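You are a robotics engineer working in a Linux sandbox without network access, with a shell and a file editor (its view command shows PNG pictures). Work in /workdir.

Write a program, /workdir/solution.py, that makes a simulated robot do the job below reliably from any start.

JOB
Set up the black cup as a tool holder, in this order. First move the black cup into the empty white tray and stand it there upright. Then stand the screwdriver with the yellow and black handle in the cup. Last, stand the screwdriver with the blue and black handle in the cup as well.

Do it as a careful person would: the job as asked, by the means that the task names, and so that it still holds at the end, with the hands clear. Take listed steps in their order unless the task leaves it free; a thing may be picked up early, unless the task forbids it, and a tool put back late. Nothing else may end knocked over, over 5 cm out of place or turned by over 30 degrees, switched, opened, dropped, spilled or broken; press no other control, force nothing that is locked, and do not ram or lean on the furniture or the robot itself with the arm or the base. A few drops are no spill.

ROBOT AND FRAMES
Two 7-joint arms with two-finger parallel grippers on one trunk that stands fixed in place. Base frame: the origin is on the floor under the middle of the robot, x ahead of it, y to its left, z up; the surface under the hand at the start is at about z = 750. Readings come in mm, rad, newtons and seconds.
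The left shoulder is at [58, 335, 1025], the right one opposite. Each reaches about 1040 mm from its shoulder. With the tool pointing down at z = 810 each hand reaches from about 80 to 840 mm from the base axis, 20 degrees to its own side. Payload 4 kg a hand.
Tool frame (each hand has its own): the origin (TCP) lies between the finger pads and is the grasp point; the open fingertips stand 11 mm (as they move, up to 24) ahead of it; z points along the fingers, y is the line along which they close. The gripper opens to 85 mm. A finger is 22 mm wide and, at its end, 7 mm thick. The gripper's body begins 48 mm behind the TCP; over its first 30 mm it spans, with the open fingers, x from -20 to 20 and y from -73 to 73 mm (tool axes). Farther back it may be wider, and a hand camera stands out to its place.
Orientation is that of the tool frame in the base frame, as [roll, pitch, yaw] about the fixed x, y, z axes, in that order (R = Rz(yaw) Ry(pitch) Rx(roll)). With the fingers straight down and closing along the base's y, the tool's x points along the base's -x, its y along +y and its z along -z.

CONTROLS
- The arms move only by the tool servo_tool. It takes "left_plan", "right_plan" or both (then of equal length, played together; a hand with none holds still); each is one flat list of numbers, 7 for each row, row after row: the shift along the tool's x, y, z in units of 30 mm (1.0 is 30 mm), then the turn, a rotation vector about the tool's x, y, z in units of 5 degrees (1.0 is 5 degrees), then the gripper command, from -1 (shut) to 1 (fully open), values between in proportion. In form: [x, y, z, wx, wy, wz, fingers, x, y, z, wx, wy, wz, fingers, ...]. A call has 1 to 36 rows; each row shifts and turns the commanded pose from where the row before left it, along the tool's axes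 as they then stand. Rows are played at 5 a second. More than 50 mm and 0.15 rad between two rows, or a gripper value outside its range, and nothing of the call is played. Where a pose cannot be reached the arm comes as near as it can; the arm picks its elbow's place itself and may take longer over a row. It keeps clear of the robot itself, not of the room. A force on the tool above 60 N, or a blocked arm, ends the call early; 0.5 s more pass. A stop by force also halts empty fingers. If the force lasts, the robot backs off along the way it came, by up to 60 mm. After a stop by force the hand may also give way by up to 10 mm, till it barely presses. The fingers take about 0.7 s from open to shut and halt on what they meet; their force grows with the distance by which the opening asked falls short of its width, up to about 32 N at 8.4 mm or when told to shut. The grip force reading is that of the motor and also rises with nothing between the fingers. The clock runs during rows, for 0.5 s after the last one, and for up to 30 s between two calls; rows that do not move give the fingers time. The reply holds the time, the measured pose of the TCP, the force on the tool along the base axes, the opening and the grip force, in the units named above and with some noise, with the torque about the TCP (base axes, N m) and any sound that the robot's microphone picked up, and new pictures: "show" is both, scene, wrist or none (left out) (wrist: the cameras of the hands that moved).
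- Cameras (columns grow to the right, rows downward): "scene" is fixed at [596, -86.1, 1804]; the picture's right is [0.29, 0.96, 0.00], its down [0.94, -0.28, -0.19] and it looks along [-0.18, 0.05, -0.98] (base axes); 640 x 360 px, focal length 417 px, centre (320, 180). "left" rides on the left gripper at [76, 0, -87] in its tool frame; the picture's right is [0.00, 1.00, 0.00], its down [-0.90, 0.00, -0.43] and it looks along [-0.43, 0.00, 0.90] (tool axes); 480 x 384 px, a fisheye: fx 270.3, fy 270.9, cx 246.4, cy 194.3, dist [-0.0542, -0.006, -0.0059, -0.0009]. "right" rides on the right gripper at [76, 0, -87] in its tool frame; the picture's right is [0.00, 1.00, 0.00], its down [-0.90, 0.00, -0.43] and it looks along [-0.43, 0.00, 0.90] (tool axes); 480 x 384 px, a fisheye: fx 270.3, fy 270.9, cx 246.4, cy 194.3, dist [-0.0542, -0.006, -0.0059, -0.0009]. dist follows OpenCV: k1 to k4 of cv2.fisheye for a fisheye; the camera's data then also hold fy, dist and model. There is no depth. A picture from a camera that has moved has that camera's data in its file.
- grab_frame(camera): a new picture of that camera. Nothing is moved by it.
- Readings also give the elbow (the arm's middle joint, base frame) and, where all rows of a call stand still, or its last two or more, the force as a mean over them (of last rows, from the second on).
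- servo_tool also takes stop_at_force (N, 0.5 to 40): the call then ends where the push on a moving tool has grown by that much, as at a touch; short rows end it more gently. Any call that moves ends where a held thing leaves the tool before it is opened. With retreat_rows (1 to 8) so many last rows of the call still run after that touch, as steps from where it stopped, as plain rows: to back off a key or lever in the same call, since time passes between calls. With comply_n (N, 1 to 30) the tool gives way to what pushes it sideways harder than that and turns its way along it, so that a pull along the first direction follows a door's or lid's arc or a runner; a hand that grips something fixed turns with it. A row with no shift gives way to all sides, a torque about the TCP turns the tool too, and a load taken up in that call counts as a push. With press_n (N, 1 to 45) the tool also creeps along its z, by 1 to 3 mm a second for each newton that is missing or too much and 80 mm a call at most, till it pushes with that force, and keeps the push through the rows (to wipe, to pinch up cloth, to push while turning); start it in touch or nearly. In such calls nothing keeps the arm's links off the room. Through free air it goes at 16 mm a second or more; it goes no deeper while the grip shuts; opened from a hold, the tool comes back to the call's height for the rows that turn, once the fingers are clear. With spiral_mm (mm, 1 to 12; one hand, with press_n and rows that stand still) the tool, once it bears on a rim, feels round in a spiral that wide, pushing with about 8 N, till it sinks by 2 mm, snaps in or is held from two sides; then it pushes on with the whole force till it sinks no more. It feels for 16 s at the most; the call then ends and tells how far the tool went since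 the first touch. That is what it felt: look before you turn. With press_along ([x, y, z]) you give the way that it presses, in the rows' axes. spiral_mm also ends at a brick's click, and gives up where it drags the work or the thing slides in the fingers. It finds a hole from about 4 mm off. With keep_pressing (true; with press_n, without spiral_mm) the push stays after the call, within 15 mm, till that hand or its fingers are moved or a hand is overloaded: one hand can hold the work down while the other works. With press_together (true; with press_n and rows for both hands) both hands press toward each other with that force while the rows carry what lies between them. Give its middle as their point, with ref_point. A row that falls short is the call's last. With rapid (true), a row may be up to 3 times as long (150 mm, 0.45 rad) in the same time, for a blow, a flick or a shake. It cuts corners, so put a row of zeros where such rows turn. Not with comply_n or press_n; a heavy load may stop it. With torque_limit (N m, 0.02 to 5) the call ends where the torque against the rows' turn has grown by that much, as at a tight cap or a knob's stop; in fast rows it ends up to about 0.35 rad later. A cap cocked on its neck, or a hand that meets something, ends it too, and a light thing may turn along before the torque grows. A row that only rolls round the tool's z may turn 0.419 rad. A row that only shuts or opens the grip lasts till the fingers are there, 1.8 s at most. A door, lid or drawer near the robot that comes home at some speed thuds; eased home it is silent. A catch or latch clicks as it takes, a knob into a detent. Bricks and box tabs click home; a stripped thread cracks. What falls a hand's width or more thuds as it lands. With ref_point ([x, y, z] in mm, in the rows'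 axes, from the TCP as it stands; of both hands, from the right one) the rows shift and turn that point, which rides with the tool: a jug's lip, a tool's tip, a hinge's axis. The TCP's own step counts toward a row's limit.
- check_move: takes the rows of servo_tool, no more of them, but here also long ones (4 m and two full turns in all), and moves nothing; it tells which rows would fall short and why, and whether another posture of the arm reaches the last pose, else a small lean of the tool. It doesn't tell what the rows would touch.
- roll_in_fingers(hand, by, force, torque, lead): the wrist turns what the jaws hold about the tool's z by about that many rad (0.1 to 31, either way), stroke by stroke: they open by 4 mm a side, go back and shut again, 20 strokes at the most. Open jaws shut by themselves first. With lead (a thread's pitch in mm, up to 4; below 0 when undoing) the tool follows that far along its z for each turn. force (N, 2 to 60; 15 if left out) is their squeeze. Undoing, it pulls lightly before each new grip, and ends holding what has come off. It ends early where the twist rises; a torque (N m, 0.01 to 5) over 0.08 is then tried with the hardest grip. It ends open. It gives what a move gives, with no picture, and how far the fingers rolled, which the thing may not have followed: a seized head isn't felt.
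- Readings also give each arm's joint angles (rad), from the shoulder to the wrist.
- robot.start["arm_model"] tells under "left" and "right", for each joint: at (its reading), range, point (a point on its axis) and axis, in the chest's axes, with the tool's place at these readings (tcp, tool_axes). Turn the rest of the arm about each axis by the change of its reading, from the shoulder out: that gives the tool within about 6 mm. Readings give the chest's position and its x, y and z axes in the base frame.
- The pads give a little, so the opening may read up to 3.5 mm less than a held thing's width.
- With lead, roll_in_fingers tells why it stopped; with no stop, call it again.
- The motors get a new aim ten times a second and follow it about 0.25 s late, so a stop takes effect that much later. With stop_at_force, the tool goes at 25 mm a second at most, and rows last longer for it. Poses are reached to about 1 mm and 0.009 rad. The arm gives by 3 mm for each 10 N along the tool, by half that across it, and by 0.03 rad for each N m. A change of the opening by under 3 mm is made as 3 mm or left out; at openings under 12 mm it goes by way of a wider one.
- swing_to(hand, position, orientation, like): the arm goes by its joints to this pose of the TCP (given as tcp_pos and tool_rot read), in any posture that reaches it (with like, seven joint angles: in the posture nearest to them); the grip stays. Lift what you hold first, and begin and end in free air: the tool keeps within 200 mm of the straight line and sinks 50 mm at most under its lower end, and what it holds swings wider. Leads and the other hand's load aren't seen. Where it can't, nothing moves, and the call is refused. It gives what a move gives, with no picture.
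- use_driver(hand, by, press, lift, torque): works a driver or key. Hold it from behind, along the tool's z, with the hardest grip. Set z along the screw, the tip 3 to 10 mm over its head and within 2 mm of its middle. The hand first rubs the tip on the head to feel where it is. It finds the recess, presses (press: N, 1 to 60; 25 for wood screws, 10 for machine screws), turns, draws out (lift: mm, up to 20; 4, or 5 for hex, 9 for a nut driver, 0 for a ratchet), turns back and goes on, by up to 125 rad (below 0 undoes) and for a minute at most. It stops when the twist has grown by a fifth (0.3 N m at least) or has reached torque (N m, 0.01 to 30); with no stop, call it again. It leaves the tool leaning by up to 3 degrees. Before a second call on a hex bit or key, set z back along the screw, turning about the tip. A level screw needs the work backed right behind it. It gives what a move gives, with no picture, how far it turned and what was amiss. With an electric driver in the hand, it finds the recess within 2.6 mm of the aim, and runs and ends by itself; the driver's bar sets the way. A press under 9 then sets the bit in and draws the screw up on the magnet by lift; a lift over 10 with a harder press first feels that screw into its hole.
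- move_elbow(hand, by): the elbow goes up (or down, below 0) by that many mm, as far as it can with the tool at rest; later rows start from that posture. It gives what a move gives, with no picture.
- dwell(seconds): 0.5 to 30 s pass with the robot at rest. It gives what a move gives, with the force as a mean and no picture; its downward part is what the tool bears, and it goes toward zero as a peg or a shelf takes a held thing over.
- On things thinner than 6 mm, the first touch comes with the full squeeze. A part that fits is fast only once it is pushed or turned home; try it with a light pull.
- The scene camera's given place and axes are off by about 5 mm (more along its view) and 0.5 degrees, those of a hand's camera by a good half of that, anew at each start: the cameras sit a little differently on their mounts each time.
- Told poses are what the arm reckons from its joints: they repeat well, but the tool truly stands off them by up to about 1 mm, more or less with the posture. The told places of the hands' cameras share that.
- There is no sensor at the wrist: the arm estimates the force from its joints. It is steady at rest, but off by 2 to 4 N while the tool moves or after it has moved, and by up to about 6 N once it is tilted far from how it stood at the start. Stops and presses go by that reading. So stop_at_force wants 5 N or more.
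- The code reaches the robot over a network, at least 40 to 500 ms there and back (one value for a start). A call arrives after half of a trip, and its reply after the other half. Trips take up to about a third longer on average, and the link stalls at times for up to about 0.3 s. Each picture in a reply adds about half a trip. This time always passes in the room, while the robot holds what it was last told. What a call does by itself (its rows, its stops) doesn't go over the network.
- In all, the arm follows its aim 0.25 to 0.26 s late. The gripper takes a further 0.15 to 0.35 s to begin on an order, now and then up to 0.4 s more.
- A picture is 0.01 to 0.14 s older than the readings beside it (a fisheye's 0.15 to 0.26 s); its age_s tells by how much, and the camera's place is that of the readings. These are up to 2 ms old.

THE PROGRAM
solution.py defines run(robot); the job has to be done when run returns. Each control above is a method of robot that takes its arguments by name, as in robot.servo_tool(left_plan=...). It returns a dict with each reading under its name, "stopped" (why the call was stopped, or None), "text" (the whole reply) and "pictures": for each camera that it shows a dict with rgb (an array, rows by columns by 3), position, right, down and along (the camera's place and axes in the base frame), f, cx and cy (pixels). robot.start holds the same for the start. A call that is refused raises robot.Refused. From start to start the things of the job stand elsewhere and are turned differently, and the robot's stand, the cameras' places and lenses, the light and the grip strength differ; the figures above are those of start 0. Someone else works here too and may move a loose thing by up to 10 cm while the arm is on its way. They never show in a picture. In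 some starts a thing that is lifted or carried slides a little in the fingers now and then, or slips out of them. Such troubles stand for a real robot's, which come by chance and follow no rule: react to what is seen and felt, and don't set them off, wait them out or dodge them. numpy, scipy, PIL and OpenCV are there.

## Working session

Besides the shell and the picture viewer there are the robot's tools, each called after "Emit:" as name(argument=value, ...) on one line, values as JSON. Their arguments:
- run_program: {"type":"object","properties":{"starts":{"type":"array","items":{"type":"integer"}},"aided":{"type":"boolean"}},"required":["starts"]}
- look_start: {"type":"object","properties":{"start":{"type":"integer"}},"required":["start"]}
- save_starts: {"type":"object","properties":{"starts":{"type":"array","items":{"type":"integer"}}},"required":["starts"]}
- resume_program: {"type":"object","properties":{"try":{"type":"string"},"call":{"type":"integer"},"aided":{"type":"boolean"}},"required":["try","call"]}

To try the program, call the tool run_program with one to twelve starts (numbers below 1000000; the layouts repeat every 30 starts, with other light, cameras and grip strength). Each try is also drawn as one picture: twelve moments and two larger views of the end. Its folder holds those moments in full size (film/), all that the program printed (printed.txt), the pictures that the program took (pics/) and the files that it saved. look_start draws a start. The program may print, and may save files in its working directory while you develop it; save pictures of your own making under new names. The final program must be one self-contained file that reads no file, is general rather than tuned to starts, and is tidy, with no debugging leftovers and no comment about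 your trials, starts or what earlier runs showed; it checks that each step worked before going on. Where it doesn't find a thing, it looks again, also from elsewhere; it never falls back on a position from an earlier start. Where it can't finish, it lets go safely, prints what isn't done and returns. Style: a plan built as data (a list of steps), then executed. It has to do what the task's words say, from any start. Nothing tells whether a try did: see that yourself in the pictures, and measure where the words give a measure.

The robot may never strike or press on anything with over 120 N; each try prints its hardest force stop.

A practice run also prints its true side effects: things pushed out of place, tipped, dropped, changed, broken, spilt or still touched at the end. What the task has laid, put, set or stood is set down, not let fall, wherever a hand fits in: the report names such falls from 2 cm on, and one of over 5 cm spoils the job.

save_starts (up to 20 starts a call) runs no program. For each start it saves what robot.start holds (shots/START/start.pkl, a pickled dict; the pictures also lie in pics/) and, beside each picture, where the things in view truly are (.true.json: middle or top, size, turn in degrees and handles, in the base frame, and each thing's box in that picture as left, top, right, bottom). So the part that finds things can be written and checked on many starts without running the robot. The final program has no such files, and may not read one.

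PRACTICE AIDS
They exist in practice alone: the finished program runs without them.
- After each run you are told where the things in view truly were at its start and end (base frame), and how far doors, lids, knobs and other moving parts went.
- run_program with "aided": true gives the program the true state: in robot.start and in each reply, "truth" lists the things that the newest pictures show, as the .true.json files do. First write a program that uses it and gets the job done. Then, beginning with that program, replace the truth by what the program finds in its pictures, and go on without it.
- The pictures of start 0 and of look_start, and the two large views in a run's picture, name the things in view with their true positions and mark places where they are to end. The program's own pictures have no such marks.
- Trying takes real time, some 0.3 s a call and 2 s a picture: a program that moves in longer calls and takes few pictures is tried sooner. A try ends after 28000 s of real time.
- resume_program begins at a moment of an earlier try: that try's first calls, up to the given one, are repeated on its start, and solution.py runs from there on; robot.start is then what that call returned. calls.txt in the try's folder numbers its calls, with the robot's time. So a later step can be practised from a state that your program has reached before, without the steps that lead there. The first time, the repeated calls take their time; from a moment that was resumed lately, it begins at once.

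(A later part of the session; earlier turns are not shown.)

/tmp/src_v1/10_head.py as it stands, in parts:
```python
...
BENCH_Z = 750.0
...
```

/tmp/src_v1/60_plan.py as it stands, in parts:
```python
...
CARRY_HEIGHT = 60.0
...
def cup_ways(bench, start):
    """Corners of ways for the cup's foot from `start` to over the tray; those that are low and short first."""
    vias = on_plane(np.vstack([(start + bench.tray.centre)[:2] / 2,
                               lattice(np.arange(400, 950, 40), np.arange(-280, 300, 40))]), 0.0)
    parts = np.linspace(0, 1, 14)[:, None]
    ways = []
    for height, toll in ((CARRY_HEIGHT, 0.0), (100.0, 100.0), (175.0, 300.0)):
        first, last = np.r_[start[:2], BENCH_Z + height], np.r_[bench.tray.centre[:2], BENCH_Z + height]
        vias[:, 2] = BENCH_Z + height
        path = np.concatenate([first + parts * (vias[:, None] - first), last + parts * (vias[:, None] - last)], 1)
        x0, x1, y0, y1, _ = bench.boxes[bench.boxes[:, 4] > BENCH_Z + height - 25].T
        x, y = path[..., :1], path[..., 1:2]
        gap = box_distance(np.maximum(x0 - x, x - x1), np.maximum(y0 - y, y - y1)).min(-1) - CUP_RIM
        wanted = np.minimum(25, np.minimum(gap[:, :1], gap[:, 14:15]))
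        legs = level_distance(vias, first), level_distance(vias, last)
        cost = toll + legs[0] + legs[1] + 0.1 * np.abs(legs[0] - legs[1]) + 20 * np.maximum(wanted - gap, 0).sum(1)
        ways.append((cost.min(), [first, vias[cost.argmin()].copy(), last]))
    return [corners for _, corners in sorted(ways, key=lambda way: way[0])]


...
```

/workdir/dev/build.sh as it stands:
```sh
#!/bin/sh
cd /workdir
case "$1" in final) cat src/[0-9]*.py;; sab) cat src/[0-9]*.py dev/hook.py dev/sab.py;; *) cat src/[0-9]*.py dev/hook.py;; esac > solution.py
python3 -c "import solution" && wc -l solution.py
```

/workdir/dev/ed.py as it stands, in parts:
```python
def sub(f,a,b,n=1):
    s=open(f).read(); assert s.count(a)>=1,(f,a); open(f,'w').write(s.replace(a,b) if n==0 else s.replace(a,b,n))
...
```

```bash
cd /workdir && cat src/40_bench.py src/50_arm.py
```

```text
# ---------------------------------------------------------------- what stands on the bench

FAR = 3000.0
TESTER_HALF, BOARDS_HALF = (60.0, 148.0), (90.0, 112.0)
TESTER_FROM_FRONT = 365.0

# Boxes (least x, most x, least y, most y, top) measured from the middle of the tester and of the board tray.
AROUND_TESTER = {
    "tester": (-62, 62, -150, 150, 800),
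    "its hood": (-58, 58, -70, 144, 870),
    "the hood's handle": (-40, -20, -15, 90, 898),
    "control box": (-64, 50, 675, FAR, 825),
    "conveyor": (25, FAR, 655, FAR, 1010),
    "machine": (60, FAR, -FAR, -110, 990),
    "its hose": (20, FAR, -FAR, -165, 960),
    "cabinet": (-15, FAR, -FAR, -300, FAR),
    "its door": (-130, FAR, -FAR, -400, FAR),
}
AROUND_BOARDS = {"board tray": (-91, 91, -113, 113, 775), "boards": (-80, 80, -100, 100, 812)}


class Bench:
    """Where the things were last seen, and how far any ball keeps from them.

    The cup is in doubt from when it is gripped until a hand has set it down.
    """

    def __init__(self):
        self.cup = None
        self.cup_in_doubt = False
        self.tray = None
        self.rods = {}
        self.tester = None
        self.boxes = np.array([[480.0, FAR, -FAR, FAR, 1010.0]])

    def set_fixtures(self, tester, boards):
        self.tester = tester
        self.boxes = np.array([np.add(box, [x, x, y, y, 0]) for (x, y), boxes in
                               ((tester, AROUND_TESTER), (boards, AROUND_BOARDS)) for box in boxes.values()])

    def to_fixtures(self, points):
        x, y, z = np.moveaxis(points[..., None], -2, 0)
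        x0, x1, y0, y1, top = self.boxes.T
        return box_distance(np.maximum(x0 - x, x - x1), np.maximum(y0 - y, y - y1), z - top).min(-1)

    def to_cup(self, points):
        x, y, height = np.moveaxis((points - self.cup.p) @ self.cup.R, -1, 0)
        wall = np.interp(height, [0, 90, CUP_HEIGHT], [CUP_FOOT, CUP_RIM - 2, CUP_RIM]) - CUP_WALL / 2
        return np.hypot(np.hypot(x, y) - wall, height - np.clip(height, 0, CUP_HEIGHT)) - CUP_WALL / 2

    def beyond_tray(self, points):
        """How far the points lie beyond the tray's ends and beyond its sides; below 0 within them."""
        return np.moveaxis(np.abs((points - self.tray.centre) @ turn(UP, self.tray.yaw))[..., :2] - TRAY_HALF, -1, 0)

    def to_tray(self, points):
        wall = np.abs(box_distance(*self.beyond_tray(points)) + 2)
        return box_distance(wall - 2, points[..., 2] - BENCH_Z - TRAY_HEIGHT)

    def gaps(self, points, radii, without):
        """The gaps between the balls (last axis) and each of the things that are not named in `without`."""
        gaps = {"top": points[..., 2] - BENCH_Z, "fixtures": self.to_fixtures(points)}
        gaps.update({colour: to_rod(points, rod, colour) for colour, rod in self.rods.items()})
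        if self.cup is not None:
            gaps["cup"] = self.to_cup(points)
        if self.tray is not None:
            gaps["tray"] = self.to_tray(points)
        return [(gap - radii).min(-1) for name, gap in gaps.items() if name not in without]

    def clearance(self, points, radii, without):
        return np.min(self.gaps(points, radii, without), 0)

    def rod_balls(self):
        return np.vstack([np.zeros((0, 4))] + [rod_balls(rod, colour) for colour, rod in self.rods.items()])

    def from_front(self, points):
        return points[..., 0] - self.tester[0] + TESTER_FROM_FRONT

    def from_fixtures(self, points):
        """How far the places of the bench's top under these points are from the fixtures."""
        return self.to_fixtures(points * [1, 1, 0] + (BENCH_Z + 5) * UP)

    def is_open(self, points):
        """Whether a handle may lie at these places: free of fixtures, and on the bench or jutting over its edge."""
        return (self.from_fixtures(points) > -5) & (self.from_front(points) > -80) & (self.from_front(points) < 780)

    def cup_stands(self):
        return self.cup is not None and self.cup.R[2, 2] > 0.9

    def cup_is_in_tray(self):
        return self.cup_stands() and self.tray is not None and self.beyond_tray(self.cup.p).max() < -CUP_FOOT

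    def cup_is_level(self):
        """Whether the cup stands, and cannot have come down on the tray's rim."""
        return self.cup_stands() and (not self.cup_in_doubt or self.beyond_tray(self.cup.p).max() > 2 * CUP_FOOT)

    def stands_in_cup(self, colour):
        return colour in self.rods and self.rods[colour].axis[2] < -0.7


def box_distance(*beyond):
    """The distance to a box from how far a point is beyond each pair of its faces; below 0 inside."""
    beyond = np.array(beyond)
    return np.linalg.norm(np.maximum(beyond, 0), axis=0) + np.minimum(beyond.max(0), 0)


def to_rod(points, rod, colour):
    station = np.clip((points - rod.butt) @ rod.axis, 10, DRIVER_LENGTH[colour])
    return np.linalg.norm(points - rod.butt - station[..., None] * rod.axis, axis=-1) - np.interp(station, *PROFILE)


# ---------------------------------------------------------------- moving an arm

ROOM = 35.0
MAST_RADIUS = 25.0
WHOLE_HAND = np.array([(0, 0, -25, 72), (35, 0, -125, 80), (0, 0, -210, 45), (0, 0, -270, 50)], float)

# What a hand holds: its balls in the tool frame, and the tool's pose were it resting on the bench at the origin.
Load = namedtuple("Load", "name balls resting")


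class Arm:
    """One arm with its gripper: its readings and its checked motions."""

    def __init__(self, robot, readings, name, bench):
        self.robot, self.readings, self.name, self.bench = robot, readings, name, bench
        self.side = HANDS[name]
        self.chain = Chain(robot.start["arm_model"][name], np.array(robot.start["chest position"]))
        self.other = None
        self.asked_gap = FULL_GAP
        self.load = None
        self.is_down = False
        self.dead_ends = 0
        rest = aimed([230.0, 480.0 * self.side, 1230.0], [570.0, 60.0 * self.side, BENCH_Z])
        self.rest = self.chain.postures(stacked([rest]), self.q)[0][0]

    @property
    def pose(self):
        return Pose(np.array(self.readings[f"{self.name}_tcp_pos"], float),
                    Rotation.from_euler("xyz", self.readings[f"{self.name}_tool_rot"]).as_matrix())

    @property
    def q(self):
        return np.array(self.readings[f"{self.name}_joint angles"], float)

    @property
    def gap(self):
        return self.readings[f"{self.name}_finger_gap"]

    def rows(self, poses):
        rows, last = [], self.pose
        for pose in poses:
            rows.append([*(last.R.T @ (pose.p - last.p) / 30), *(np.degrees(turn_between(last.R, pose.R)) / 5),
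                         2 * self.asked_gap / FULL_GAP - 1])
            last = pose
        return rows

    def play(self, rows, **options):
        """Play the rows; tell why they were stopped, if they were."""
        for first in range(0, len(rows), 36):
            plan = [float(value) for row in rows[first:first + 36] for value in row]
            self.readings.update(self.robot.servo_tool(**{f"{self.name}_plan": plan}, **options))
            if self.readings["stopped"]:
                return self.readings["stopped"]
        return None

    def glide(self, *goals, step=25.0):
        """Go along straight lines through free air."""
        stopped = self.play(self.rows(between(self.pose, goals, step, 0.1)))
        if stopped or np.linalg.norm(self.pose.p - goals[-1].p) > 8:
            raise Trouble(f"the {self.name} hand did not arrive ({stopped or 'out of reach'})")

    def feel(self, *goals, step=5.0, force=8.0):
        """Go slowly through the goals; tell whether something was touched on the way."""
        self.is_down = True
        stopped = self.play(self.rows(between(self.pose, goals, step, 0.03)), stop_at_force=force)
        if self.load and not self.holds():
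            raise Trouble(f"the {self.name} hand lost what it held")
        if not stopped and np.linalg.norm(self.pose.p - goals[-1].p) > 5:
            raise Trouble(f"the {self.name} hand did not arrive (out of reach)")
        return bool(stopped)

    def back_off(self):
        """Draw the hand back, if it is down among the things."""
        if self.is_down:
            self.is_down = False
            self.glide(backed_off(self.pose, 110), step=15.0)

    def holds(self):
        return self.gap > 1.5

    def grip(self, gap):
        self.asked_gap = gap
        self.play(self.rows([self.pose] * 3))

    def balls(self, for_camera):
        """Balls round the arm as it stands; for its own camera only those round the fingers."""
        hand = hand_balls(self.gap)
        if for_camera == self.name:
            return carried_balls(self.pose, hand[hand[:, 2] > -80])
        points, radii = self.chain.balls(self.q[None], hand)
        return np.column_stack([points[0], radii])

    def gaps(self, q, tool_balls, without):
        """The gaps to each of the bench's things, to the other arm and to the mast (columns) at each posture."""
        points, radii = self.chain.balls(q, tool_balls)
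        theirs, their_radii = self.other.chain.balls(self.other.q[None], WHOLE_HAND)
        to_other = (np.linalg.norm(points[:, :, None] - theirs[0], axis=-1) - their_radii).min(2)
        to_robot = [(apart - radii).min(1) - 40 for apart in (to_other, level_distance(points, 0) - MAST_RADIUS)]
        return np.column_stack(self.bench.gaps(points, radii, without) + to_robot)

    def clearance(self, q, tool_balls, without):
        return self.gaps(q, tool_balls, without).min(1)

    def route(self, goal):
        """Postures that lead to the goal by straight, clear moves of the joints; None if there is no such way."""
        balls, without = hand_balls(max(self.gap, 30.0)), ()
        if self.load:
            balls, without = np.vstack([balls, self.load.balls]), (self.load.name,)
        stops = np.vstack([self.q, goal, self.detours(goal)])
        gaps = np.minimum(self.gaps(stops, balls, without) - 4, ROOM)
        room = gaps.min(1)
        lengths = np.linalg.norm(stops[:, None] - stops, axis=-1) + 0.3 + (ROOM - room) / 20
        lengths += self.carrying_toll(stops) if self.load else 0
        lengths[2:][room[2:] < ROOM / 2] = np.inf

        def is_clear(a, b):
            """Whether the leg keeps ROOM from each thing, or steadily gains it from an end that is closer to it."""
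            parts = np.linspace(0, 1, 9 + int(20 * np.abs(stops[b] - stops[a])[:6].max()))[:, None]
            wanted = np.minimum(ROOM, np.minimum(gaps[a] + 60 * parts, gaps[b] + 60 * (1 - parts)))
            return (self.gaps(stops[a] + parts * (stops[b] - stops[a]), balls, without) >= wanted).all()

        for _ in range(400):
            _, before = csgraph.dijkstra(lengths, indices=0, return_predecessors=True)
            if before[1] < 0:
                break
            way = [1]
            while way[0] != 0:
                way.insert(0, before[way[0]])
            blocked = [leg for leg in zip(way, way[1:]) if not is_clear(*leg)]
            if not blocked:
                return stops[way[1:]]
            lengths[tuple(zip(*blocked))] = np.inf
        return None

    def carrying_toll(self, stops):
        """A toll on the tool's way between any two postures: highest over fixtures and toward the bench's edge."""
        q = np.linspace(stops[:, None], stops[None], 6)
        way = self.chain.forward(q.reshape(-1, 7))[0].p.reshape(*q.shape[:-1], 3)
        middles = (way[1:] + way[:-1]) / 2
        near_edge = np.exp(-np.maximum(self.bench.from_front(middles) - 60, 0) / 70)
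        exposed = near_edge + (self.bench.from_fixtures(middles) < 45)
        return (np.linalg.norm(np.diff(way, axis=0), axis=-1) * (1 + 4 * exposed)).sum(0) / 300

    def detours(self, goal):
        """Postures off the straight way to the goal: some with the tool on a straight line, most with it higher."""
        rng = np.random.default_rng(self.dead_ends)
        parts = np.clip(rng.uniform(-0.2, 1.2, (120, 1)), 0, 1)
        straight = self.q + parts * (goal - self.q)
        pose, (first, last) = self.chain.forward(straight)[0], self.chain.forward(np.array([self.q, goal]))[0].p
        places = pose.p + rng.normal([-30, 0, 100], 60, pose.p.shape)
        places[::3] = (first + parts * (last - first) + rng.normal([0, 0, 30], 35, pose.p.shape))[::3]
        vias, good = self.chain.solve(Pose(places, turn(rng.normal(size=places.shape), 0.12) @ pose.R), straight)
        return vias[good]

    def first_in_reach(self, choices):
        """The first of these choices to whose posture there is a clear way; None if there is none."""
        return next((choice for choice in choices[:8] if self.route(choice.q) is not None), None)

    def swing(self, goal):
        """Go to a posture, in pieces short enough that the way is the one that was checked."""
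        if np.abs(goal - self.q).max() < 0.02:
            return
        way = self.route(goal)
        if way is None:
            self.dead_ends += 1
            self.is_down = self.pose.p[2] < BENCH_Z + 250
            raise Trouble(f"the {self.name} arm has no clear way")
        self.is_down = False
        for end in way:
            start = self.q
            count = int(np.ceil(np.abs((end - start) * [1, 1, 1, 1, 0.7, 0.7, 0.4]).max() / 0.9))
            for part in np.arange(1, count + 1) / count:
                self.swing_straight(start + part * (end - start))
                if self.load and not self.holds():
                    raise Trouble(f"the {self.name} hand lost what it held")

    def swing_straight(self, q):
        """Go to a posture near by; if the joints won't, take the tool along the same way by rows."""
        way = [Pose(*parts) for parts in zip(*self.chain.forward(np.linspace(self.q, q, 7)[1:])[0])]
        try:
            self.readings.update(self.robot.swing_to(
                hand=self.name, position=way[-1].p.tolist(), like=q.tolist(),
                orientation=Rotation.from_matrix(way[-1].R).as_euler("xyz").tolist()))
        except self.robot.Refused:
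            self.glide(*way)
        if self.readings["stopped"]:
            raise Trouble(f"the {self.name} arm was stopped ({self.readings['stopped']})")

    def park(self):
        self.swing(self.rest)
        if self.asked_gap < FULL_GAP:
            self.grip(FULL_GAP)
```

```bash
cd /workdir && cat src/30_view.py src/35_find.py; cat dev/ed.py dev/brief.py; ls runs | tail -30
```

```text
# ---------------------------------------------------------------- pictures

class View:
    """One picture as maps of brightness and colour, which are read at points of the base frame."""

    def __init__(self, picture, blockers):
        self.picture = picture
        self.eye = np.array(picture["position"], float)
        self.frame = np.column_stack([picture["right"], picture["down"], picture["along"]])
        rgb = cv2.GaussianBlur(picture["rgb"].astype(np.float32), (0, 0), 0.7)
        rgb[self.covered(blockers)] = np.nan
        tint = self.tint(rgb)
        red, green, blue = np.moveaxis(np.minimum(rgb / tint, 245 / tint.max()), -1, 0)
        self.maps = {"bright": np.log((red + green + blue) / 3 + 8),
                     "yellow": (np.minimum(red, green + 25) - blue) / (red + 30),
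                     "blue": (blue - np.maximum(red, green - 20)) / (blue + 30)}
        mat = self.at("bright", grid_points(BENCH_Z)[60:200:2, 140:260:2])
        self.grey = np.nanmedian(mat if np.isfinite(mat).sum() > 60 else self.maps["bright"])

    def project(self, points):
        """Columns and rows of the points, far outside the picture for those behind the camera."""
        picture = self.picture
        x, y, z = np.moveaxis((points - self.eye) @ self.frame, -1, 0)
        scale = 1 / np.maximum(z, 1e-3)
        if picture.get("model") == "fisheye":
            radius = np.hypot(x, y) + 1e-9
            angle = np.arctan2(radius, z)
            bent = angle * np.polyval([*picture["dist"][::-1], 1], angle * angle)
            scale = np.where(angle < 0.95, bent, 10) / radius
        return picture["cx"] + picture["f"] * x * scale, picture["cy"] + picture.get("fy", picture["f"]) * y * scale

    def pixel_size(self, point):
        return np.linalg.norm(point - self.eye, axis=-1) / self.picture["f"]

    def doubt(self, point):
        """How far off, in mm, this camera may place something near the point: more from afar and from aslant."""
        sight = self.eye - point
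        return 0.012 * (sight @ sight) / max(sight[2], 50.0)

    def covered(self, balls):
        """The pixels that the balls (x, y, z, radius) cover."""
        mask = np.zeros(self.picture["rgb"].shape[:2], np.uint8)
        for column, row, radius in zip(*self.project(balls[:, :3]), balls[:, 3] / self.pixel_size(balls[:, :3])):
            if max(abs(column), abs(row)) < 1500:
                cv2.circle(mask, (int(column), int(row)), int(radius + 2), 1, -1)
        return mask > 0

    def without(self, balls):
        """The same view with what lies behind the balls left out."""
        view, hidden = copy(self), self.covered(balls)
        view.maps = {name: np.where(hidden, np.float32("nan"), image) for name, image in self.maps.items()}
        return view

    def read(self, image, points):
        """The image's values at the points; NaN where they are hidden or out of the picture."""
        columns, rows = (part.astype(np.float32).reshape(-1, part.shape[-1]) for part in self.project(points))
        values = [cv2.remap(image, columns[first:first + 30000], rows[first:first + 30000], cv2.INTER_LINEAR,
                            borderValue=np.nan) for first in range(0, len(rows), 30000)]
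        return np.concatenate(values).reshape(points.shape[:-1])

    def at(self, name, points):
        return self.read(self.maps[name], points)

    def tint(self, rgb):
        """The colour cast, taken from the bench, which is grey."""
        points = grid_points(BENCH_Z)[40:220:3, 80:320:3]
        shares = [self.read((rgb[..., k] + 5) / (rgb.mean(-1) + 5), points) for k in range(3)]
        return np.nanmedian(shares, (1, 2)).astype(np.float32) if np.isfinite(shares).sum() > 60 else np.float32(1)


def grid_points(z):
    cells = np.stack(np.meshgrid(*map(np.arange, GRID_SHAPE), indexing="ij"), -1)
    return np.dstack([GRID_CORNER + GRID_STEP * cells, np.full(GRID_SHAPE, z)])


# ---------------------------------------------------------------- finding things
# A "votes" function tells, for each trial placing of a shape, how well each of its edges shows in a
# view: from -1 to 1, NaN where it is hidden.  `blur` is how far off, in mm, a trial may still be.

FULL_COLOUR = {"yellow": 0.3, "blue": 0.2}


def lattice(*ranges):
    return np.stack(np.meshgrid(*ranges, indexing="ij"), -1).reshape(-1, len(ranges)).astype(float)


def on_plane(trials, z):
    return np.column_stack([trials[:, :2], np.full(len(trials), z)])


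def agreement(votes, least=0.5):
    """The mean vote; hidden edges count as 0 once less than `least` of them is seen."""
    seen = np.isfinite(votes)
    return np.where(seen, votes, 0).sum(-1) / np.maximum(seen.sum(-1), least * votes.shape[-1])


def climb(score, start, spread, rounds=5):
    """The parameters near `start` with the highest score."""
    best, rng = np.array(start, float), np.random.default_rng(0)
    for narrowing in 0.6 ** np.arange(rounds):
        steps = narrowing * np.multiply(spread, rng.normal(size=(25 * len(best), len(best))))
        trials = best + np.vstack([0 * best, steps])
        best = trials[score(trials).argmax()]
    return best


def leads(views, votes, trials, blur, count=2):
    """The most promising trials: a few from each view, with their first two parameters apart."""
    found = []
    for view in views:
        values = np.concatenate([agreement(votes(view, trials[first:first + 3000], blur), 0.7)
                                 for first in range(0, len(trials), 3000)])
        for _ in range(count):
            best = trials[values.argmax()]
            if values.max() > 0.25 and all(level_distance(best, other) > 15 for other in found):
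                found.append(best)
            values[level_distance(trials, best) < 40] = -1
    return found


def fit(view, votes, start, spread):
    """The parameters near `start` that fit one view best, how well they do and how much of the shape shows."""
    for blur, narrowing in ((7.0, 1.0), (3.0, 0.5), (0.0, 0.2)):
        start = climb(lambda trials: agreement(votes(view, trials, blur)), start, narrowing * np.array(spread), 3)
    last = votes(view, start[None], 2.0)
    return start, agreement(last)[0], np.isfinite(last).mean()


def locate(views, votes, starts, spread, enough):
    """The parameters near one of `starts` on which the views agree best (None if nothing shows), and how well."""
    best, best_value = None, 0.0
    for start in starts:
        found, values, shown = map(np.array, zip(*(fit(view, votes, start, spread) for view in views)))
        if values.max() >= enough:
            doubt = np.array([view.doubt(np.r_[start[:2], BENCH_Z]) for view in views])
            mean = np.average(found, 0, (values >= enough) * (values * shown / doubt ** 2) ** 2)
            value = (values * shown)[level_distance(found, mean) < 12 + 1.5 * doubt].sum() / (shown.sum() + 0.2)
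            if value > best_value:
                best, best_value = mean, value
    return best, best_value


def edge_votes(view, name, points, outward, blur, full):
    """Whether the map is higher, by `full`, just inside the points than just outside them."""
    sight = unit(points - view.eye)
    outward = unit(outward - sight * (outward * sight).sum(-1, keepdims=True))
    reach = np.hypot(blur, 1.5 * view.pixel_size(points[:, :1]))[..., None] * outward
    return np.clip((view.at(name, points - reach) - view.at(name, points + reach)) / full, -1, 1)


def box_outline(half, count):
    """Points round a level rectangle at the origin, and the outward direction at each."""
    along = np.linspace(-0.85, 0.85, count)[:, None]
    outward = heading(np.arange(4) * np.pi / 2)
    points = [out * half[k % 2] + np.cross(UP, out) * half[1 - k % 2] * along for k, out in enumerate(outward)]
    return np.vstack(points), np.repeat(outward, count, 0)


def tray_votes(view, trials, blur):
    """Trials are (x, y, yaw): a white rectangle."""
    outline, outward = box_outline(TRAY_HALF, 4 if blur > 10 else 10)
    spin = np.swapaxes(turn(UP, trials[:, 2]), 1, 2)
    points, outward = on_plane(trials, BENCH_Z + TRAY_HEIGHT)[:, None] + outline @ spin, outward @ spin
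    white = np.clip((view.at("bright", points - 15 * outward) - view.grey - 0.3) / 0.3, 0, 1)
    return white * edge_votes(view, "bright", points, outward, blur, 0.35)


def cup_votes(view, feet, blur):
    """Trials are the middles of the foot: the mouth is black, and the outer wall darker than the bench."""
    x, y, z = (view.eye - feet).T[..., None]
    facing, flank = np.arctan2(y, x), np.arccos(np.minimum(1, (CUP_FOOT + CUP_TAPER * z) / np.hypot(x, y)))
    round_rim = np.linspace(-np.pi, np.pi, 16 if blur > 7 else 36, endpoint=False)
    outward = heading(facing + round_rim)
    rim = feet[:, None] + (CUP_RIM - 1.5) * outward + CUP_HEIGHT * UP
    black = np.clip((view.grey - view.at("bright", rim - (5 + blur) * outward)) / 0.35, 0, 1)
    full = np.where(np.abs(round_rim) < flank, 0.25, 0.45)
    mouth = black * edge_votes(view, "bright", rim, -outward, np.hypot(blur, 3.5), full)
    aside = np.array([-1, -1, -1, -0.6, -0.2, 0.2, 0.6, 1, 1, 1])
    down = np.array([0.3, 0.6, 0.9, 1, 1, 1, 1, 0.9, 0.6, 0.3])
    height = CUP_HEIGHT * (1 - down * np.minimum(1, flank / 0.3))
    outward = heading(facing + aside * flank)
    wall = feet[:, None] + (CUP_FOOT + CUP_TAPER * height)[..., None] * outward + height[..., None] * UP
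    return np.hstack([mouth, edge_votes(view, "bright", wall, -outward, np.hypot(blur, 2.5), 0.3)])


def fallen_cups(trials):
    """Trials are (x, y, yaw) of the middle of a cup that lies on its side."""
    R = turn(UP, trials[:, 2]) @ turn(LEFT, np.radians(83))
    return Pose(on_plane(trials, BENCH_Z + 60) - CUP_HEIGHT / 2 * R[..., 2], R)


def fallen_cup_votes(view, trials, blur):
    """Its outline, an arc of the foot, an arc of the rim and two straight flanks, is darker than the bench."""
    cups = fallen_cups(trials)
    x, y, z = np.moveaxis((view.eye - cups.p)[:, None] @ cups.R, -1, 0)
    flank = np.arccos(np.clip((CUP_FOOT + CUP_TAPER * z) / np.hypot(x, y), -1, 1))
    parts = np.linspace(-0.8, 0.8, 4 if blur > 7 else 8)
    near, far, ones = flank * parts, np.pi + (np.pi - flank) * parts, np.ones_like(parts)
    aside = np.hstack([np.where(z > 0, near, far), np.where(z > CUP_HEIGHT, far, near), -flank * ones, flank * ones])
    height = CUP_HEIGHT / 2 * (1 + np.r_[-ones, ones, parts, parts])[:, None]
    radial = heading(np.arctan2(y, x) + aside)
    points = to_base(cups, (CUP_FOOT + CUP_TAPER * height) * radial + height * UP)
    edges = np.where((height == 0) | (height == CUP_HEIGHT), np.cross(UP, radial), UP) @ np.swapaxes(cups.R, 1, 2)
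    across = np.cross(edges, points - view.eye)
    inward = unit(across * (across * (on_plane(trials, BENCH_Z + 60)[:, None] - points)).sum(-1, keepdims=True))
    dark = np.clip((view.grey + 0.1 - view.at("bright", points + (5 + blur) * inward)) / 0.3, 0, 1)
    return dark * edge_votes(view, "bright", points, inward, np.hypot(blur, 2.5), 0.3)


def find_tray(views, near=None):
    spots = (np.arange(220, 800, 14), np.arange(-360, 360, 14)) if near is None else around(near, 14)
    starts = leads(views, tray_votes, lattice(*spots, np.radians(np.arange(0, 180, 12))), 15.0, 1)
    found, _ = locate(views, tray_votes, starts, (10, 10, 0.08), 0.75)
    return None if found is None else Tray(np.r_[found[:2], BENCH_Z], found[2])


def find_cup(views, z, near=None):
    """The pose of the cup, if it stands upright at this height; else None."""
    def votes(view, trials, blur):
        return cup_votes(view, on_plane(trials, z), blur)

    spots = (np.arange(250, 1120, 9), np.arange(-520, 520, 9)) if near is None else around(near, 7)
    enough, sure = (0.6, 0.46) if near is None else (0.5, 0.3)
    found, value = locate(views, votes, leads(views, votes, lattice(*spots), 8.0), (10, 10), enough)
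    return standing_cup(np.r_[found, z]) if value > sure else None


def find_fallen_cup(views, allowed):
    """The pose of the cup, if it lies on its side at a place that is `allowed`; else None."""
    trials = lattice(np.arange(250, 1130, 14), np.arange(-520, 520, 14), np.radians(np.arange(0, 360, 15)))
    starts = leads(views, fallen_cup_votes, trials[allowed(on_plane(trials, BENCH_Z))], 12.0)
    starts += [start + [0, 0, np.pi] for start in starts]
    found, value = locate(views, fallen_cup_votes, starts, (10, 10, 0.12), 0.5)
    return Pose(*(part[0] for part in fallen_cups(found[None]))) if value > 0.55 else None


def around(point, step):
    offsets = np.arange(-126, 127, step)
    return point[0] + offsets, point[1] + offsets


def find_fixture(views, half, z, side):
    """The middle of the blue fixture of this half size that stands square to the robot on that side."""
    points = grid_points(z)
    blue = agreement(np.dstack([np.clip(view.at("blue", points) / 0.12 - 0.4, 0, 1) for view in views]), 0.01)

    def within(margin):
        size = tuple(int(cells) | 1 for cells in 2 * (np.array(half[::-1]) + margin) / GRID_STEP)
        return cv2.boxFilter(blue, -1, size, normalize=False, borderType=cv2.BORDER_CONSTANT)

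    frame = 2 * within(0) - within(-14) - 0.5 * within(14)
    frame[(side * points[..., 1] < 50) | (side * points[..., 1] > 450)] = 0
    cell = np.unravel_index(frame.argmax(), frame.shape)
    return points[cell][:2] if frame[cell] > 450 else None


def band_votes(view, rods, colour, blur, border, end):
    """Trials are stacked Rods: the outline of a coloured band from the black grip to an end of the handle."""
    butt, axis, way = rods.butt[:, None], rods.axis[:, None], np.sign(end - border)
    middle = butt + (border + 7 * way) * axis
    sight, reach = unit(middle - view.eye), np.hypot(np.clip(blur, 1.5, 7.0), 1.5 * view.pixel_size(middle))
    across = unit(np.cross(axis, sight))
    facing, onward = np.cross(axis, across), way * np.cross(sight, across)

    def surface(station, sideways):
        """Points of the side that faces the camera; `sideways` is from -1 to 1 across the silhouette."""
        station, sideways = (part[..., None] for part in np.broadcast_arrays(station + 0 * reach, sideways))
        radial = sideways * across + np.sqrt(1 - sideways ** 2) * facing
        return butt + station * axis + np.interp(station, *PROFILE) * radial

    sides, stations = np.array([-1, 1, -1, 1]), border + way * np.array([5, 5, 9, 9])
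    inside = [surface(stations, sides * np.maximum(1 - reach / HANDLE_RADIUS, 0.3))]
    outside = [surface(stations, sides) + (sides * reach)[..., None] * across]

    along = way * reach / np.maximum(np.abs((onward * axis).sum(-1)), 0.3)
    inside.append(surface(border + np.clip(along, -7, 7), [-0.5, 0, 0.5]))
    outside.append(surface(border - along, [-0.5, 0, 0.5]))

    ways, stations = unit(onward + np.array([[-0.6], [0.6]]) * across), np.linspace(border, end, 10)
    slant = (ways * axis).sum(-1, keepdims=True)
    extent = stations * slant + np.interp(stations, *PROFILE) * np.sqrt(1 - slant ** 2)
    station = stations[extent.argmax(-1)][..., None]
    outline = butt + station * axis + np.interp(station, *PROFILE) * unit(ways - slant * axis)
    inside.append(outline - np.minimum(reach, 5)[..., None] * ways)
    outside.append(outline + reach[..., None] * ways)

    inside, outside = (np.maximum(view.at(colour, np.hstack(points)), 0) for points in (inside, outside))
    return np.clip((inside - outside) / FULL_COLOUR[colour], -1, 1)


def handle_votes(view, rods, colour, blur):
    bands = (CAP_END, 0), (COLLAR_START, HANDLE_END)
    return np.hstack([band_votes(view, rods, colour, blur, *band) for band in bands])


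def rod_votes(view, rods, colour, blur):
    """Trials are stacked Rods: the handle's bands stand out in colour, and the shaft in brightness."""
    if blur > 5:
        return handle_votes(view, rods, colour, blur)
    shaft = rods.butt[:, None] + np.linspace(120, DRIVER_LENGTH[colour] - 22, 5)[:, None] * rods.axis[:, None]
    reach = 5 + np.hypot(blur, 1.5 * view.pixel_size(shaft))[..., None]
    across = reach * unit(np.cross(rods.axis[:, None], shaft - view.eye))
    left, middle, right = (view.at("bright", shaft + side * across) for side in (-1, 0, 1))
    line = np.clip((np.abs(2 * middle - left - right) - np.abs(left - right)) / 0.6, 0, 1)
    return np.hstack([handle_votes(view, rods, colour, blur), line])


def lying_rods(trials, lie=FLAT):
    """Trials are (x, y, yaw) of the middle of the handle."""
    axis = unit(heading(trials[:, 2]) + lie[1] * UP)
    return Rod(on_plane(trials, BENCH_Z + lie[0]) - HANDLE_END / 2 * axis, axis)


def single(rods):
    return Rod(rods.butt[0], rods.axis[0])


def fit_lying(views, colour, allowed, lie):
    """The screwdriver that lies like this and fits the views best, and how well it does."""
    def votes(view, trials, blur):
        return rod_votes(view, lying_rods(trials, lie), colour, blur) * allowed(on_plane(trials, BENCH_Z))[:, None]

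    points = grid_points(BENCH_Z + lie[0] + 5)
    starts = []
    for view in views:
        tint = np.clip(np.nan_to_num(view.at(colour, points)) / FULL_COLOUR[colour], 0, 1.5)
        blob = cv2.GaussianBlur(tint, (0, 0), 1.5) - cv2.GaussianBlur(tint, (0, 0), 5)
        cells = (blob == ndimage.maximum_filter(blob, 5)) & (blob > 0.15) & allowed(points)
        if cells.any():
            spots = lattice(np.arange(cells.sum()), np.radians(np.arange(0, 360, 6)), [-43, 40])
            middles = points[cells][spots[:, 0].astype(int)] - spots[:, 2:] * heading(spots[:, 1])
            starts += leads([view], votes, np.column_stack([middles[:, :2], spots[:, 1]]), 6.0)
    starts += [start + [0, 0, np.pi] for start in starts]
    found, value = locate(views, votes, starts, (7, 7, 0.1), 0.55)
    return None if found is None else single(lying_rods(found[None], lie)), value


def find_lying(views, colour, allowed, lies, sure):
    """A screwdriver that lies in one of these ways, best of all flat, where `allowed`; None if less than `sure`."""
    best, best_value = None, sure
    for lie in lies:
        rod, value = fit_lying(views, colour, allowed, lie)
        value -= 0 if lie == FLAT else 0.08
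        if value > best_value:
            best, best_value = rod, value
        if best_value > 0.72:
            break
    return best


def resting_radius(lean):
    """How far from the cup's axis a handle's axis passes the rim that it leans on."""
    return CUP_RIM - CUP_WALL - WAIST_RADIUS / np.cos(lean)


def leaning_rods(trials, cup, colour):
    """Trials are (x, y) of where the handle rests on the cup's rim, the lean, and its turn from straight out."""
    at_rim, lean = on_plane(trials, cup[2] + CUP_HEIGHT), np.clip(trials[:, 2:3], 0.05, 0.73)
    toward = heading(np.arctan2(trials[:, 1] - cup[1], trials[:, 0] - cup[0]) + trials[:, 3])
    axis = -np.sin(lean) * toward - np.cos(lean) * UP
    return Rod(at_rim - (DRIVER_LENGTH[colour] - (CUP_HEIGHT - CUP_FLOOR) / np.cos(lean)) * axis, axis)


def find_standing(views, colour, cup):
    """A screwdriver that stands on its tip in the cup, as told by the views from above it; None if there is none."""
    def votes(view, trials, blur):
        off_rim = np.abs(level_distance(trials[:, :2], cup[:2]) - resting_radius(trials[:, 2]))
        return handle_votes(view, leaning_rods(trials, cup, colour), colour, blur) - (off_rim[:, None] / 30) ** 2

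    views = [view for view in views if view.doubt(cup) < 8]
    angle, off_rim, skew = lattice(np.radians(np.arange(0, 360, 5)), [-6, 0, 6], np.arange(-4, 5) / 4).T
    starts = []
    for lean in np.radians([10, 18, 28, 39]):
        at_rim = cup + (resting_radius(lean) + off_rim[:, None]) * heading(angle)
        starts += leads(views, votes, np.column_stack([at_rim[:, :2], np.full_like(skew, lean), skew]), 4.0, 1)
    found, _ = locate(views, votes, starts, (3, 3, 0.08, 0.2), 0.65)
    return None if found is None else single(leaning_rods(found[None], cup, colour))


def find_slide(view, pose, colour, held):
    """How far a screwdriver has slid along itself from `held`, in the tool frame; None if it doesn't show like that."""
    def votes(view, trials, blur):
        slide, off_axis, off_side, pivot = np.clip(trials, [-60, -6, -5, -0.15], [60, 6, 5, 0.15]).T[..., None]
        across, lever = np.cross(held.axis, [0, 1, 0]), np.dot(held.butt, held.axis)
        butt = held.butt + slide * held.axis + (off_axis + lever * pivot) * across + off_side * [0, 1, 0]
        rods = Rod(to_base(pose, butt), unit(held.axis + pivot * across) @ pose.R.T)
        return rod_votes(view, rods, colour, np.hypot(blur, 2.0))

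    trials = lattice(np.arange(-54, 43, 4), [-4, 0, 4], [-3, 0, 3], [-0.1, 0, 0.1])
    found, value, _ = fit(view, votes, trials[agreement(votes(view, trials, 4.0), 0.7).argmax()], (4, 3, 2, 0.06))
    return found[0] if value > 0.45 else None
def sub(f,a,b,n=1):
    s=open(f).read(); assert s.count(a)>=1,(f,a); open(f,'w').write(s.replace(a,b) if n==0 else s.replace(a,b,n))
def cut(f,a,b,new):
    s=open(f).read(); i=s.index(a); j=s.index(b,i) if b else len(s); open(f,'w').write(s[:i]+new+s[j:])
import sys,re
# print the lines round each trouble, the truth moves, and the choices
for run in sys.argv[1:]:
    L=open(f'/workdir/runs/{run}/log.txt').read().split('\n'); keep=set()
    for i,l in enumerate(L):
        if 'Trouble' in l or 'Traceback' in l: keep|=set(range(max(4,i-3),i+1))
        if i>3 and ('TRUTH' in l or 'choose' in l): keep.add(i)
        if 'REFUSED' in l: L[i]=l[:60]; keep.add(i)
    print('==',run); [print(re.sub(' +',' ',L[i])[:170]) for i in sorted(keep)]
019_start82
020_start35
020_start47
020_start61
020_start82
021_start61
022_start35
023_start70
024_start90
024_start92
024_start93
024_start95
025_start90
026_start93
027_start1020
027_start10209
027_start11230
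027_start12251
027_start2041
027_start3062
027_start4083
027_start5104
027_start6125
027_start7146
027_start8167
027_start9188
028_start4083
029_start4083
030_start4083
031_start4083
```

```bash
cd /workdir && rm -rf /tmp/src_v2 && cp -r src /tmp/src_v2 && sed -n 15,32p runs/027_start7146/calls.txt | cut -c1-220; echo; sed -n 15,30p runs/020_start61/calls.txt | cut -c1-220; cat dev/hook.py | head -80
```

```text
15 74.7 s swing_to
16 74.7 s grab_frame
17 76.7 s servo_tool
18 76.7 s grab_frame
19 79.5 s servo_tool
20 81.4 s servo_tool
21 83.1 s servo_tool
22 85.4 s servo_tool
23 86.5 s servo_tool
24 88.5 s servo_tool
25 90.7 s servo_tool
26 91.5 s swing_to
27 94.7 s swing_to
28 97.7 s swing_to
29 99.5 s servo_tool
30 99.5 s grab_frame
31 99.7 s grab_frame
32 99.8 s grab_frame

15 58.8 s swing_to
16 58.9 s grab_frame
17 60.1 s servo_tool
18 60.2 s grab_frame
19 62.8 s servo_tool
20 64.6 s servo_tool
21 66.4 s servo_tool
22 67.7 s servo_tool
23 69.5 s servo_tool
24 71.8 s servo_tool
25 72.8 s swing_to
26 75.5 s swing_to
27 78.2 s swing_to
28 80.1 s servo_tool
29 80.2 s grab_frame
30 80.5 s grab_frame


# ======== development hooks (not part of the final program)
import pickle, traceback, time as _time
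np.set_printoptions(precision=1, suppress=True, linewidth=220)
_N={'yellow':'cross screwdriver','blue':'flat screwdriver'}
class _D: T={}; vals=[]; log=[]; out=[]; job=None; last={}
def _p(*a): _D.out.append('%6.1f '%(_D.job.readings['time_s'] if _D.job else 0)+' '.join(str(x) for x in a))
def _trod(col):
    t=_D.T.get(_N[col])
    if not t: return None
    a=unit(np.array(t['centre'])-t['handles'][0]); y=np.radians(t['yaw']); ti=np.radians(t['tilt'])
    b=np.array([np.cos(y)*np.cos(ti),np.sin(y)*np.cos(ti),np.sin(ti)])
    c=[b*[s,s,u] for s in(1,-1) for u in(1,-1)]; b=max(c,key=lambda v:v@a); a=b if b@a>0.998 else a
    return Rod(np.array(t['centre'])-a*DRIVER_LENGTH[col]/2,a)
def _truth(r):
    for t in r.get('truth') or []:
        _D.T[t['name']]=t
        if t['name'] in('cup','parts tray',*_N.values()):
            o=_D.last.get(t['name']); c=np.array(t['centre'])
            held=[a.load.name for a in _D.job.arms.values() if a.load] if _D.job else []
            if (o is None or np.linalg.norm(o-c)>4) and t['name'] not in [_N.get(h,h) for h in held]: _p('   TRUTH',t['name'],t['centre'],'yaw',t['yaw'],'tilt',t['tilt']); _D.last[t['name']]=c
class _R:
    def __init__(s,r): s.r=r; s.start=r.start; s.Refused=r.Refused; s.n=0
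    def __getattr__(s,k):
        def f(**kw):
            s.n+=1
            try: r=getattr(s.r,k)(**kw)
            except s.Refused as e: _p('REFUSED',k,e,kw if k=='swing_to' else '',[a.q for a in _D.job.arms.values()]); raise
            _truth(r)
            if k=='grab_frame':
                j=_D.job; c=kw['camera']
                _D.log.append(dict(tag=traceback.extract_stack()[-4].name if traceback.extract_stack()[-3].name in('look',) else traceback.extract_stack()[-3].name,cam=c,pic=r['pictures'][c],truth=list(_D.T.values()),rd={a:b for a,b in j.readings.items() if a not in('pictures','truth')},
                    blockers=np.vstack([a.balls(c) for a in j.arms.values()]),load={a.name:a.load and (a.load.name,a.load.balls) for a in j.arms.values()},tester=j.bench.tester,call=s.n))
            elif k!='check_move':
                h=kw.get('hand') or ('left' if 'left_plan' in kw else 'right')
                ex=[l for l in r['text'].split('\n') if l.split(':')[0] not in s.start and 'mean force' not in l and 'mean force' not in l.replace('_',' ') and 'joints allow' not in l and l.strip()]
                if r['stopped'] or ex or 'stop_at_force' in kw: _p('  #%d'%s.n,k,h,np.array(r[h+'_tcp_pos']),'gap',r[h+'_finger_gap'],'F',r[h+'_wrist_force'],(r['stopped'] or '')[:70],[e[:90] for e in ex if 'topped' not in e[:12]] or '')
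            return r
        return f
def _wrap(name,show):
    f=globals()[name]
    def g(*a,**k):
        t=_time.time(); _D.vals=[]; r=f(*a,**k)
        try: m=show(r,*a,**k)
        except Exception as e: m='hook error %r'%e
        _p('  ',name,m,'[pic %d, %.1fs]'%(len(_D.log)-1,_time.time()-t)); return r
    globals()[name]=g
def _ec(r,n): return 'None' if r is None else '%s err %s'%(r,(r[:2]-_D.T[n]['centre'][:2]) if n in _D.T else '')
def _er(r,col):
    if r is None: return col+' None'
    t=_trod(col); return '%s %s v%.2f'%(col,r.butt,max(_D.vals))+(' err %s %.0f°'%(r.butt-t.butt,np.degrees(np.arccos(min(1,r.axis@t.axis)))) if t else '')
_loc=locate
def locate(*a):
    r=_loc(*a); _D.val=r[1]; _D.vals.append(r[1]); return r
def _eh(r,v,pose,col,held):
    d=lambda h:'(%.0f %.0f %.0f %.0f°)'%(*h.butt,np.degrees(np.arctan2(h.axis[2],h.axis[0])))
    t=_trod(col); return 'assumed %s slide %s true %s'%(d(held),r if r is None else round(r),d(in_tool(pose,t)) if t else '')
_wrap('find_cup',lambda r,*a:_ec(r and r.p,'cup')+' v%.2f'%_D.val); _wrap('find_fallen_cup',lambda r,*a:_ec(r and r.p+62.5*r.R[:,2],'cup')+' v%.2f'%_D.val+(' yaw %.0f'%np.degrees(np.arctan2(r.R[1,2],r.R[0,2])) if r else '')); _wrap('find_tray',lambda r,*a:_ec(r and r.centre,'parts tray')+(' cup %s tilt %s'%(_D.T['cup']['centre'],_D.T['cup']['tilt']) if len(a)>1 and 'cup' in _D.T else ''))
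_wrap('find_lying',lambda r,v,col,*a:_er(r,col)); _wrap('find_standing',lambda r,v,col,*a:_er(r,col)); _wrap('find_slide',_eh)
_wrap('choose_cup_grasp',lambda r,*a:'%s %s c%.1f'%(r.arm.name,np.degrees(r.kind[:2]),r.cost))
_wrap('choose_grasp',lambda r,*a:'%s s%d g%d b%.0f w%d r%.0f c%.1f'%(r.arm.name,*r.kind[:2],np.degrees(r.kind[2]),r.kind[3],np.degrees(r.kind[4]),r.cost))
def _lg(self,arm,gap,f=Job.let_go): _p('   let_go',arm.name,arm.pose.p,arm.load and arm.load.name); return f(self,arm,gap)
Job.let_go=_lg
_ji=Job.__init__
def _init(s,r): _ji(s,r); _D.job=s
Job.__init__=_init
_run=run; _print=print
def print(*a): _p(*a); _print('%.0f'%_D.job.readings['time_s'],*a) if not a[0].startswith('Next') else None
def run(robot):
    _D.T={}; _D.log=[]; _D.out=[]; _D.job=None; _D.last={}
    try: _truth(robot.start); _run(_R(robot))
    except Exception: _D.out.append(traceback.format_exc()); _print(traceback.format_exc()[-600:])
    finally:
        open('log.txt','w').write('\n'.join(_D.out)+'\n')
        for e in _D.log: e['pic']=dict(e['pic'],rgb=cv2.imencode('.png',e['pic']['rgb'])[1])
        pickle.dump(_D.log,open('log.pkl','wb'))
```

```bash
cd /workdir/src && python3 - <<'E'
import sys; sys.path.insert(0,'../dev')
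from ed import *
sub('60_plan.py','''    for height, toll in ((CARRY_HEIGHT, 0.0), (100.0, 100.0), (175.0, 300.0)):
        first, last = np.r_[start[:2], BENCH_Z + height], np.r_[bench.tray.centre[:2], BENCH_Z + height]
        vias[:, 2] = BENCH_Z + height
''','''    for lift, height, toll in ((42.0, CARRY_HEIGHT, 0.0), (100.0, 100.0, 100.0), (175.0, 175.0, 300.0)):
        first = np.r_[start[:2], min(start[2] + lift, BENCH_Z + height)]
        last = np.r_[bench.tray.centre[:2], BENCH_Z + height]
        vias[:, 2] = (first[2] + last[2]) / 2
''')
sub('60_plan.py','bench.boxes[bench.boxes[:, 4] > BENCH_Z + height - 25].T','bench.boxes[bench.boxes[:, 4] > first[2] - 25].T')
E
cd .. && dev/build.sh && grep -n -i "cup\|Trouble" runs/020_start61/log.txt | head -20 | cut -c1-200; cat runs/027_start7146/printed.txt | head
```

```text
1547 solution.py
1:   0.0    TRUTH cup [991.0, -98.0, 813.0] yaw 165.0 tilt 0
5:  27.1    find_cup [991.9 -96.  750. ] err [0.9 2. ] v0.60 [pic 2, 0.5s]
7:  42.0    find_cup [991.9 -96.  750. ] err [0.9 2. ] v0.58 [pic 3, 0.8s]
13:  42.0 Next: stand the black cup in the white tray.
14:  42.0    choose_cup_grasp right [270.  53.] c2.6 [pic 3, 4.9s]
15:  58.8    find_cup [993.3 -97.4 750. ] err [2.3 0.6] v0.79 [pic 4, 0.0s]
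16:  60.1    find_cup [989.9 -98.1 750. ] err [-1.1 -0.1] v0.61 [pic 5, 0.1s]
19:  66.4 Trouble: the right hand did not arrive (stopped in row 5 (right hand): the held thing left the tool; the commanded pose is now the measured one).
20:  67.7    let_go right [ 981.5 -159.5  940. ] cup
21:  67.7    TRUTH cup [1022.0, -223.0, 810.0] yaw -169.0 tilt 83
22:  80.1    find_cup None v0.20 [pic 8, 0.5s]
24:  95.0    find_cup None v0.19 [pic 9, 0.9s]
26: 112.1    find_cup None v0.19 [pic 10, 1.5s]
28: 126.9    find_cup None v0.19 [pic 11, 1.6s]
30: 142.3    find_cup None v0.22 [pic 12, 2.1s]
32: 158.4    find_cup None v0.19 [pic 13, 2.8s]
34: 175.6    find_cup None v0.19 [pic 14, 3.5s]
36: 175.6 Next: stand the black cup in the white tray.
37: 175.6 Trouble: the cup or the tray is not to be seen.
38: 183.5    find_cup None v0.00 [pic 17, 0.6s]
Next: stand the black cup in the white tray.
Trouble: the right hand did not arrive (stopped in row 10 (right hand): the held thing left the tool; the commanded pose is now the measured one).
Next: stand the black cup in the white tray.
Trouble: no hand can take the cup to the tray.
Next: stand the black cup in the white tray.
Trouble: the cup is not to be seen.
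Next: stand the black cup in the white tray.
Trouble: the cup is not to be seen.
Next: stand the black cup in the white tray.
Trouble: no hand can take the cup to the tray.
```

Emit:
resume_program(try="027_start7146", call=2, aided=true)

```text
start 7146: the program ran to its end; ended at 453 s after 165 calls; force stops 0; side effects: none; picture: runs/032_start7146/film.png
truly, at the start (base frame, mm): cup middle [991.0, -70.0, 813.0], turned 97.0 degrees; parts tray middle [616.0, 3.0, 765.0], turned 1.0 degrees; cross screwdriver middle [527.0, 434.0, 765.0], turned 42.0 degrees; flat screwdriver middle [576.0, -348.0, 765.0], turned 24.0 degrees
truly, at the end (base frame, mm): cup middle [622.0, 2.0, 817.0], turned 115.0 degrees; parts tray middle [616.0, 3.0, 765.0], turned 1.0 degrees; cross screwdriver middle [626.0, 12.0, 842.0], turned -97.0 degrees; flat screwdriver middle [659.0, -21.0, 865.0], turned 155.0 degrees
truly, parts that move: tester hood turns from 0 (shut) to 92 (open) degrees: -0 at the start, -0 to -0 on the way, -0 at the end; test button slides from 0 (shut) to 3 (open) mm: -0 at the start, -0 to -0 on the way, -0 at the end; sliding clamp rail slides from 0 (shut) to 14 (open) mm: -0 at the start, -0 to -0 on the way, -0 at the end; tool drawer slides from 0 (shut) to 380 (open) mm: 0 at the start, 0 to 0 on the way, 0 at the end; inspect button slides from 0 (shut) to 3 (open) mm: -0 at the start, -0 to -0 on the way, -0 at the end; read code button slides from 0 (shut) to 3 (open) mm: -0 at the start, -0 to -0 on the way, -0 at the end; calibrate button slides from 0 (shut) to 3 (open) mm: -0 at the start, -0 to -0 on the way, -0 at the end; blue bar lamp switch turns from -35 (shut) to 35 (open) degrees: 35 at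 the start, 35 to 35 on the way, 35 at the end
79 Trouble: the right hand did not arrive (stopped in row 10 (right hand): the held thing left the tool; the commanded pose is now the measured one).
318 Trouble: the right hand did not arrive (stopped in row 5 (right hand): the held thing left the tool; the commanded pose is now the measured one).
453 The job is done.
```

```bash
cd /workdir && python3 dev/brief.py 032_start7146
```

```text
== 032_start7146
 47.5 choose_cup_grasp right [270. 53.] c2.8 [pic 3, 2.5s]
 69.0 #18 servo_tool right [ 976.9 -133.1 879.7] gap 44.5 F [-0.9, 0.4, -2.8] 
 71.9 TRUTH cup [982.0, -69.0, 813.0] yaw 105.0 tilt 0
 76.1 #21 servo_tool right [815.5 -59.5 932.7] gap 0.0 F [0.0, 1.0, -2.7] stopped in row 10 (right hand): the held thing left the tool; the comm 
 78.6 Trouble: the right hand did not arrive (stopped in row 10 (right hand): the held thing left the tool; the commanded pose is now the measured one).
 79.7 TRUTH cup [838.0, 42.0, 813.0] yaw 126.0 tilt 0
 110.0 choose_cup_grasp left [90. 25.] c0.8 [pic 9, 2.3s]
 145.1 TRUTH cup [622.0, 2.0, 817.0] yaw 115.0 tilt 0
 175.9 choose_grasp right s42 g56 b45 w1 r0 c0.9 [pic 21, 3.1s]
 249.1 TRUTH cross screwdriver [626.0, 11.0, 842.0] yaw -97.0 tilt 52
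 279.8 choose_grasp right s42 g56 b38 w1 r0 c2.2 [pic 33, 10.5s]
 311.7 find_lying blue [ 476.5 -392.3 766.8] v0.73 err [-1.7 -0.8 1.8] 2° [pic 35, 0.3s]
 311.7 #112 servo_tool right [ 506.1 -380.2 779.7] gap 56.3 F [0.6, 0.9, 0.0] 
 316.3 #114 servo_tool right [ 506.4 -380.2 842.7] gap 0.0 F [-0.3, 0.3, -3.6] stopped in row 5 (right hand): the held thing left the tool; the comma 
 317.6 Trouble: the right hand did not arrive (stopped in row 5 (right hand): the held thing left the tool; the commanded pose is now the measured one).
 318.8 TRUTH flat screwdriver [569.0, -343.0, 765.0] yaw 23.0 tilt 0
 352.9 choose_grasp right s42 g56 b30 w1 r0 c2.3 [pic 39, 11.4s]
 417.1 TRUTH flat screwdriver [659.0, -21.0, 865.0] yaw 155.0 tilt 78
```

Emit:
resume_program(try="020_start61", call=2, aided=true)

```text
start 61: the program ran to its end; ended at 544 s after 185 calls; force stops 0; side effects: none; picture: runs/033_start61/film.png
truly, at the start (base frame, mm): cup middle [991.0, -98.0, 813.0], turned 165.0 degrees; parts tray middle [489.0, 140.0, 765.0], turned -10.0 degrees; cross screwdriver middle [622.0, 240.0, 765.0], turned -90.0 degrees; flat screwdriver middle [482.0, -211.0, 765.0], turned 60.0 degrees; tester hood middle [723.0, -265.0, 837.0], turned to -0.0 degrees (shut 0.0, open 92.0)
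truly, at the end (base frame, mm): cup middle [497.0, 149.0, 817.0], turned -158.0 degrees; parts tray middle [489.0, 140.0, 765.0], turned -10.0 degrees; cross screwdriver middle [527.0, 180.0, 860.0], turned -142.0 degrees; flat screwdriver middle [455.0, 157.0, 864.0], turned -20.0 degrees
truly, parts that move: tester hood turns from 0 (shut) to 92 (open) degrees: -0 at the start, -0 to -0 on the way, -0 at the end; test button slides from 0 (shut) to 3 (open) mm: -0 at the start, -0 to -0 on the way, -0 at the end; back belt switch turns from -50 (shut) to 50 (open) degrees: 0 at the start, 0 to 0 on the way, 0 at the end; belt speed dial turns from -90 (shut) to 90 (open) degrees: 0 at the start, 0 to 0 on the way, 0 at the end; sliding clamp rail slides from 0 (shut) to 14 (open) mm: -0 at the start, -0 to -0 on the way, -0 at the end; inspect button slides from 0 (shut) to 3 (open) mm: -0 at the start, -0 to -0 on the way, -0 at the end; tool drawer slides from 0 (shut) to 380 (open) mm: 0 at the start, 0 to 0 on the way, 0 at the end; read code button slides from 0 (shut) to 3 (open) mm: -0 at the start, -0 to -0 on the way, -0 at the end
77 Trouble: the right hand did not arrive (stopped in row 4 (right hand): the held thing left the tool; the commanded pose is now the measured one).
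223 Trouble: the yellow screwdriver has moved.
400 Trouble: the right hand did not arrive (stopped in row 4 (right hand): the held thing left the tool; the commanded pose is now the measured one).
544 The job is done.
```

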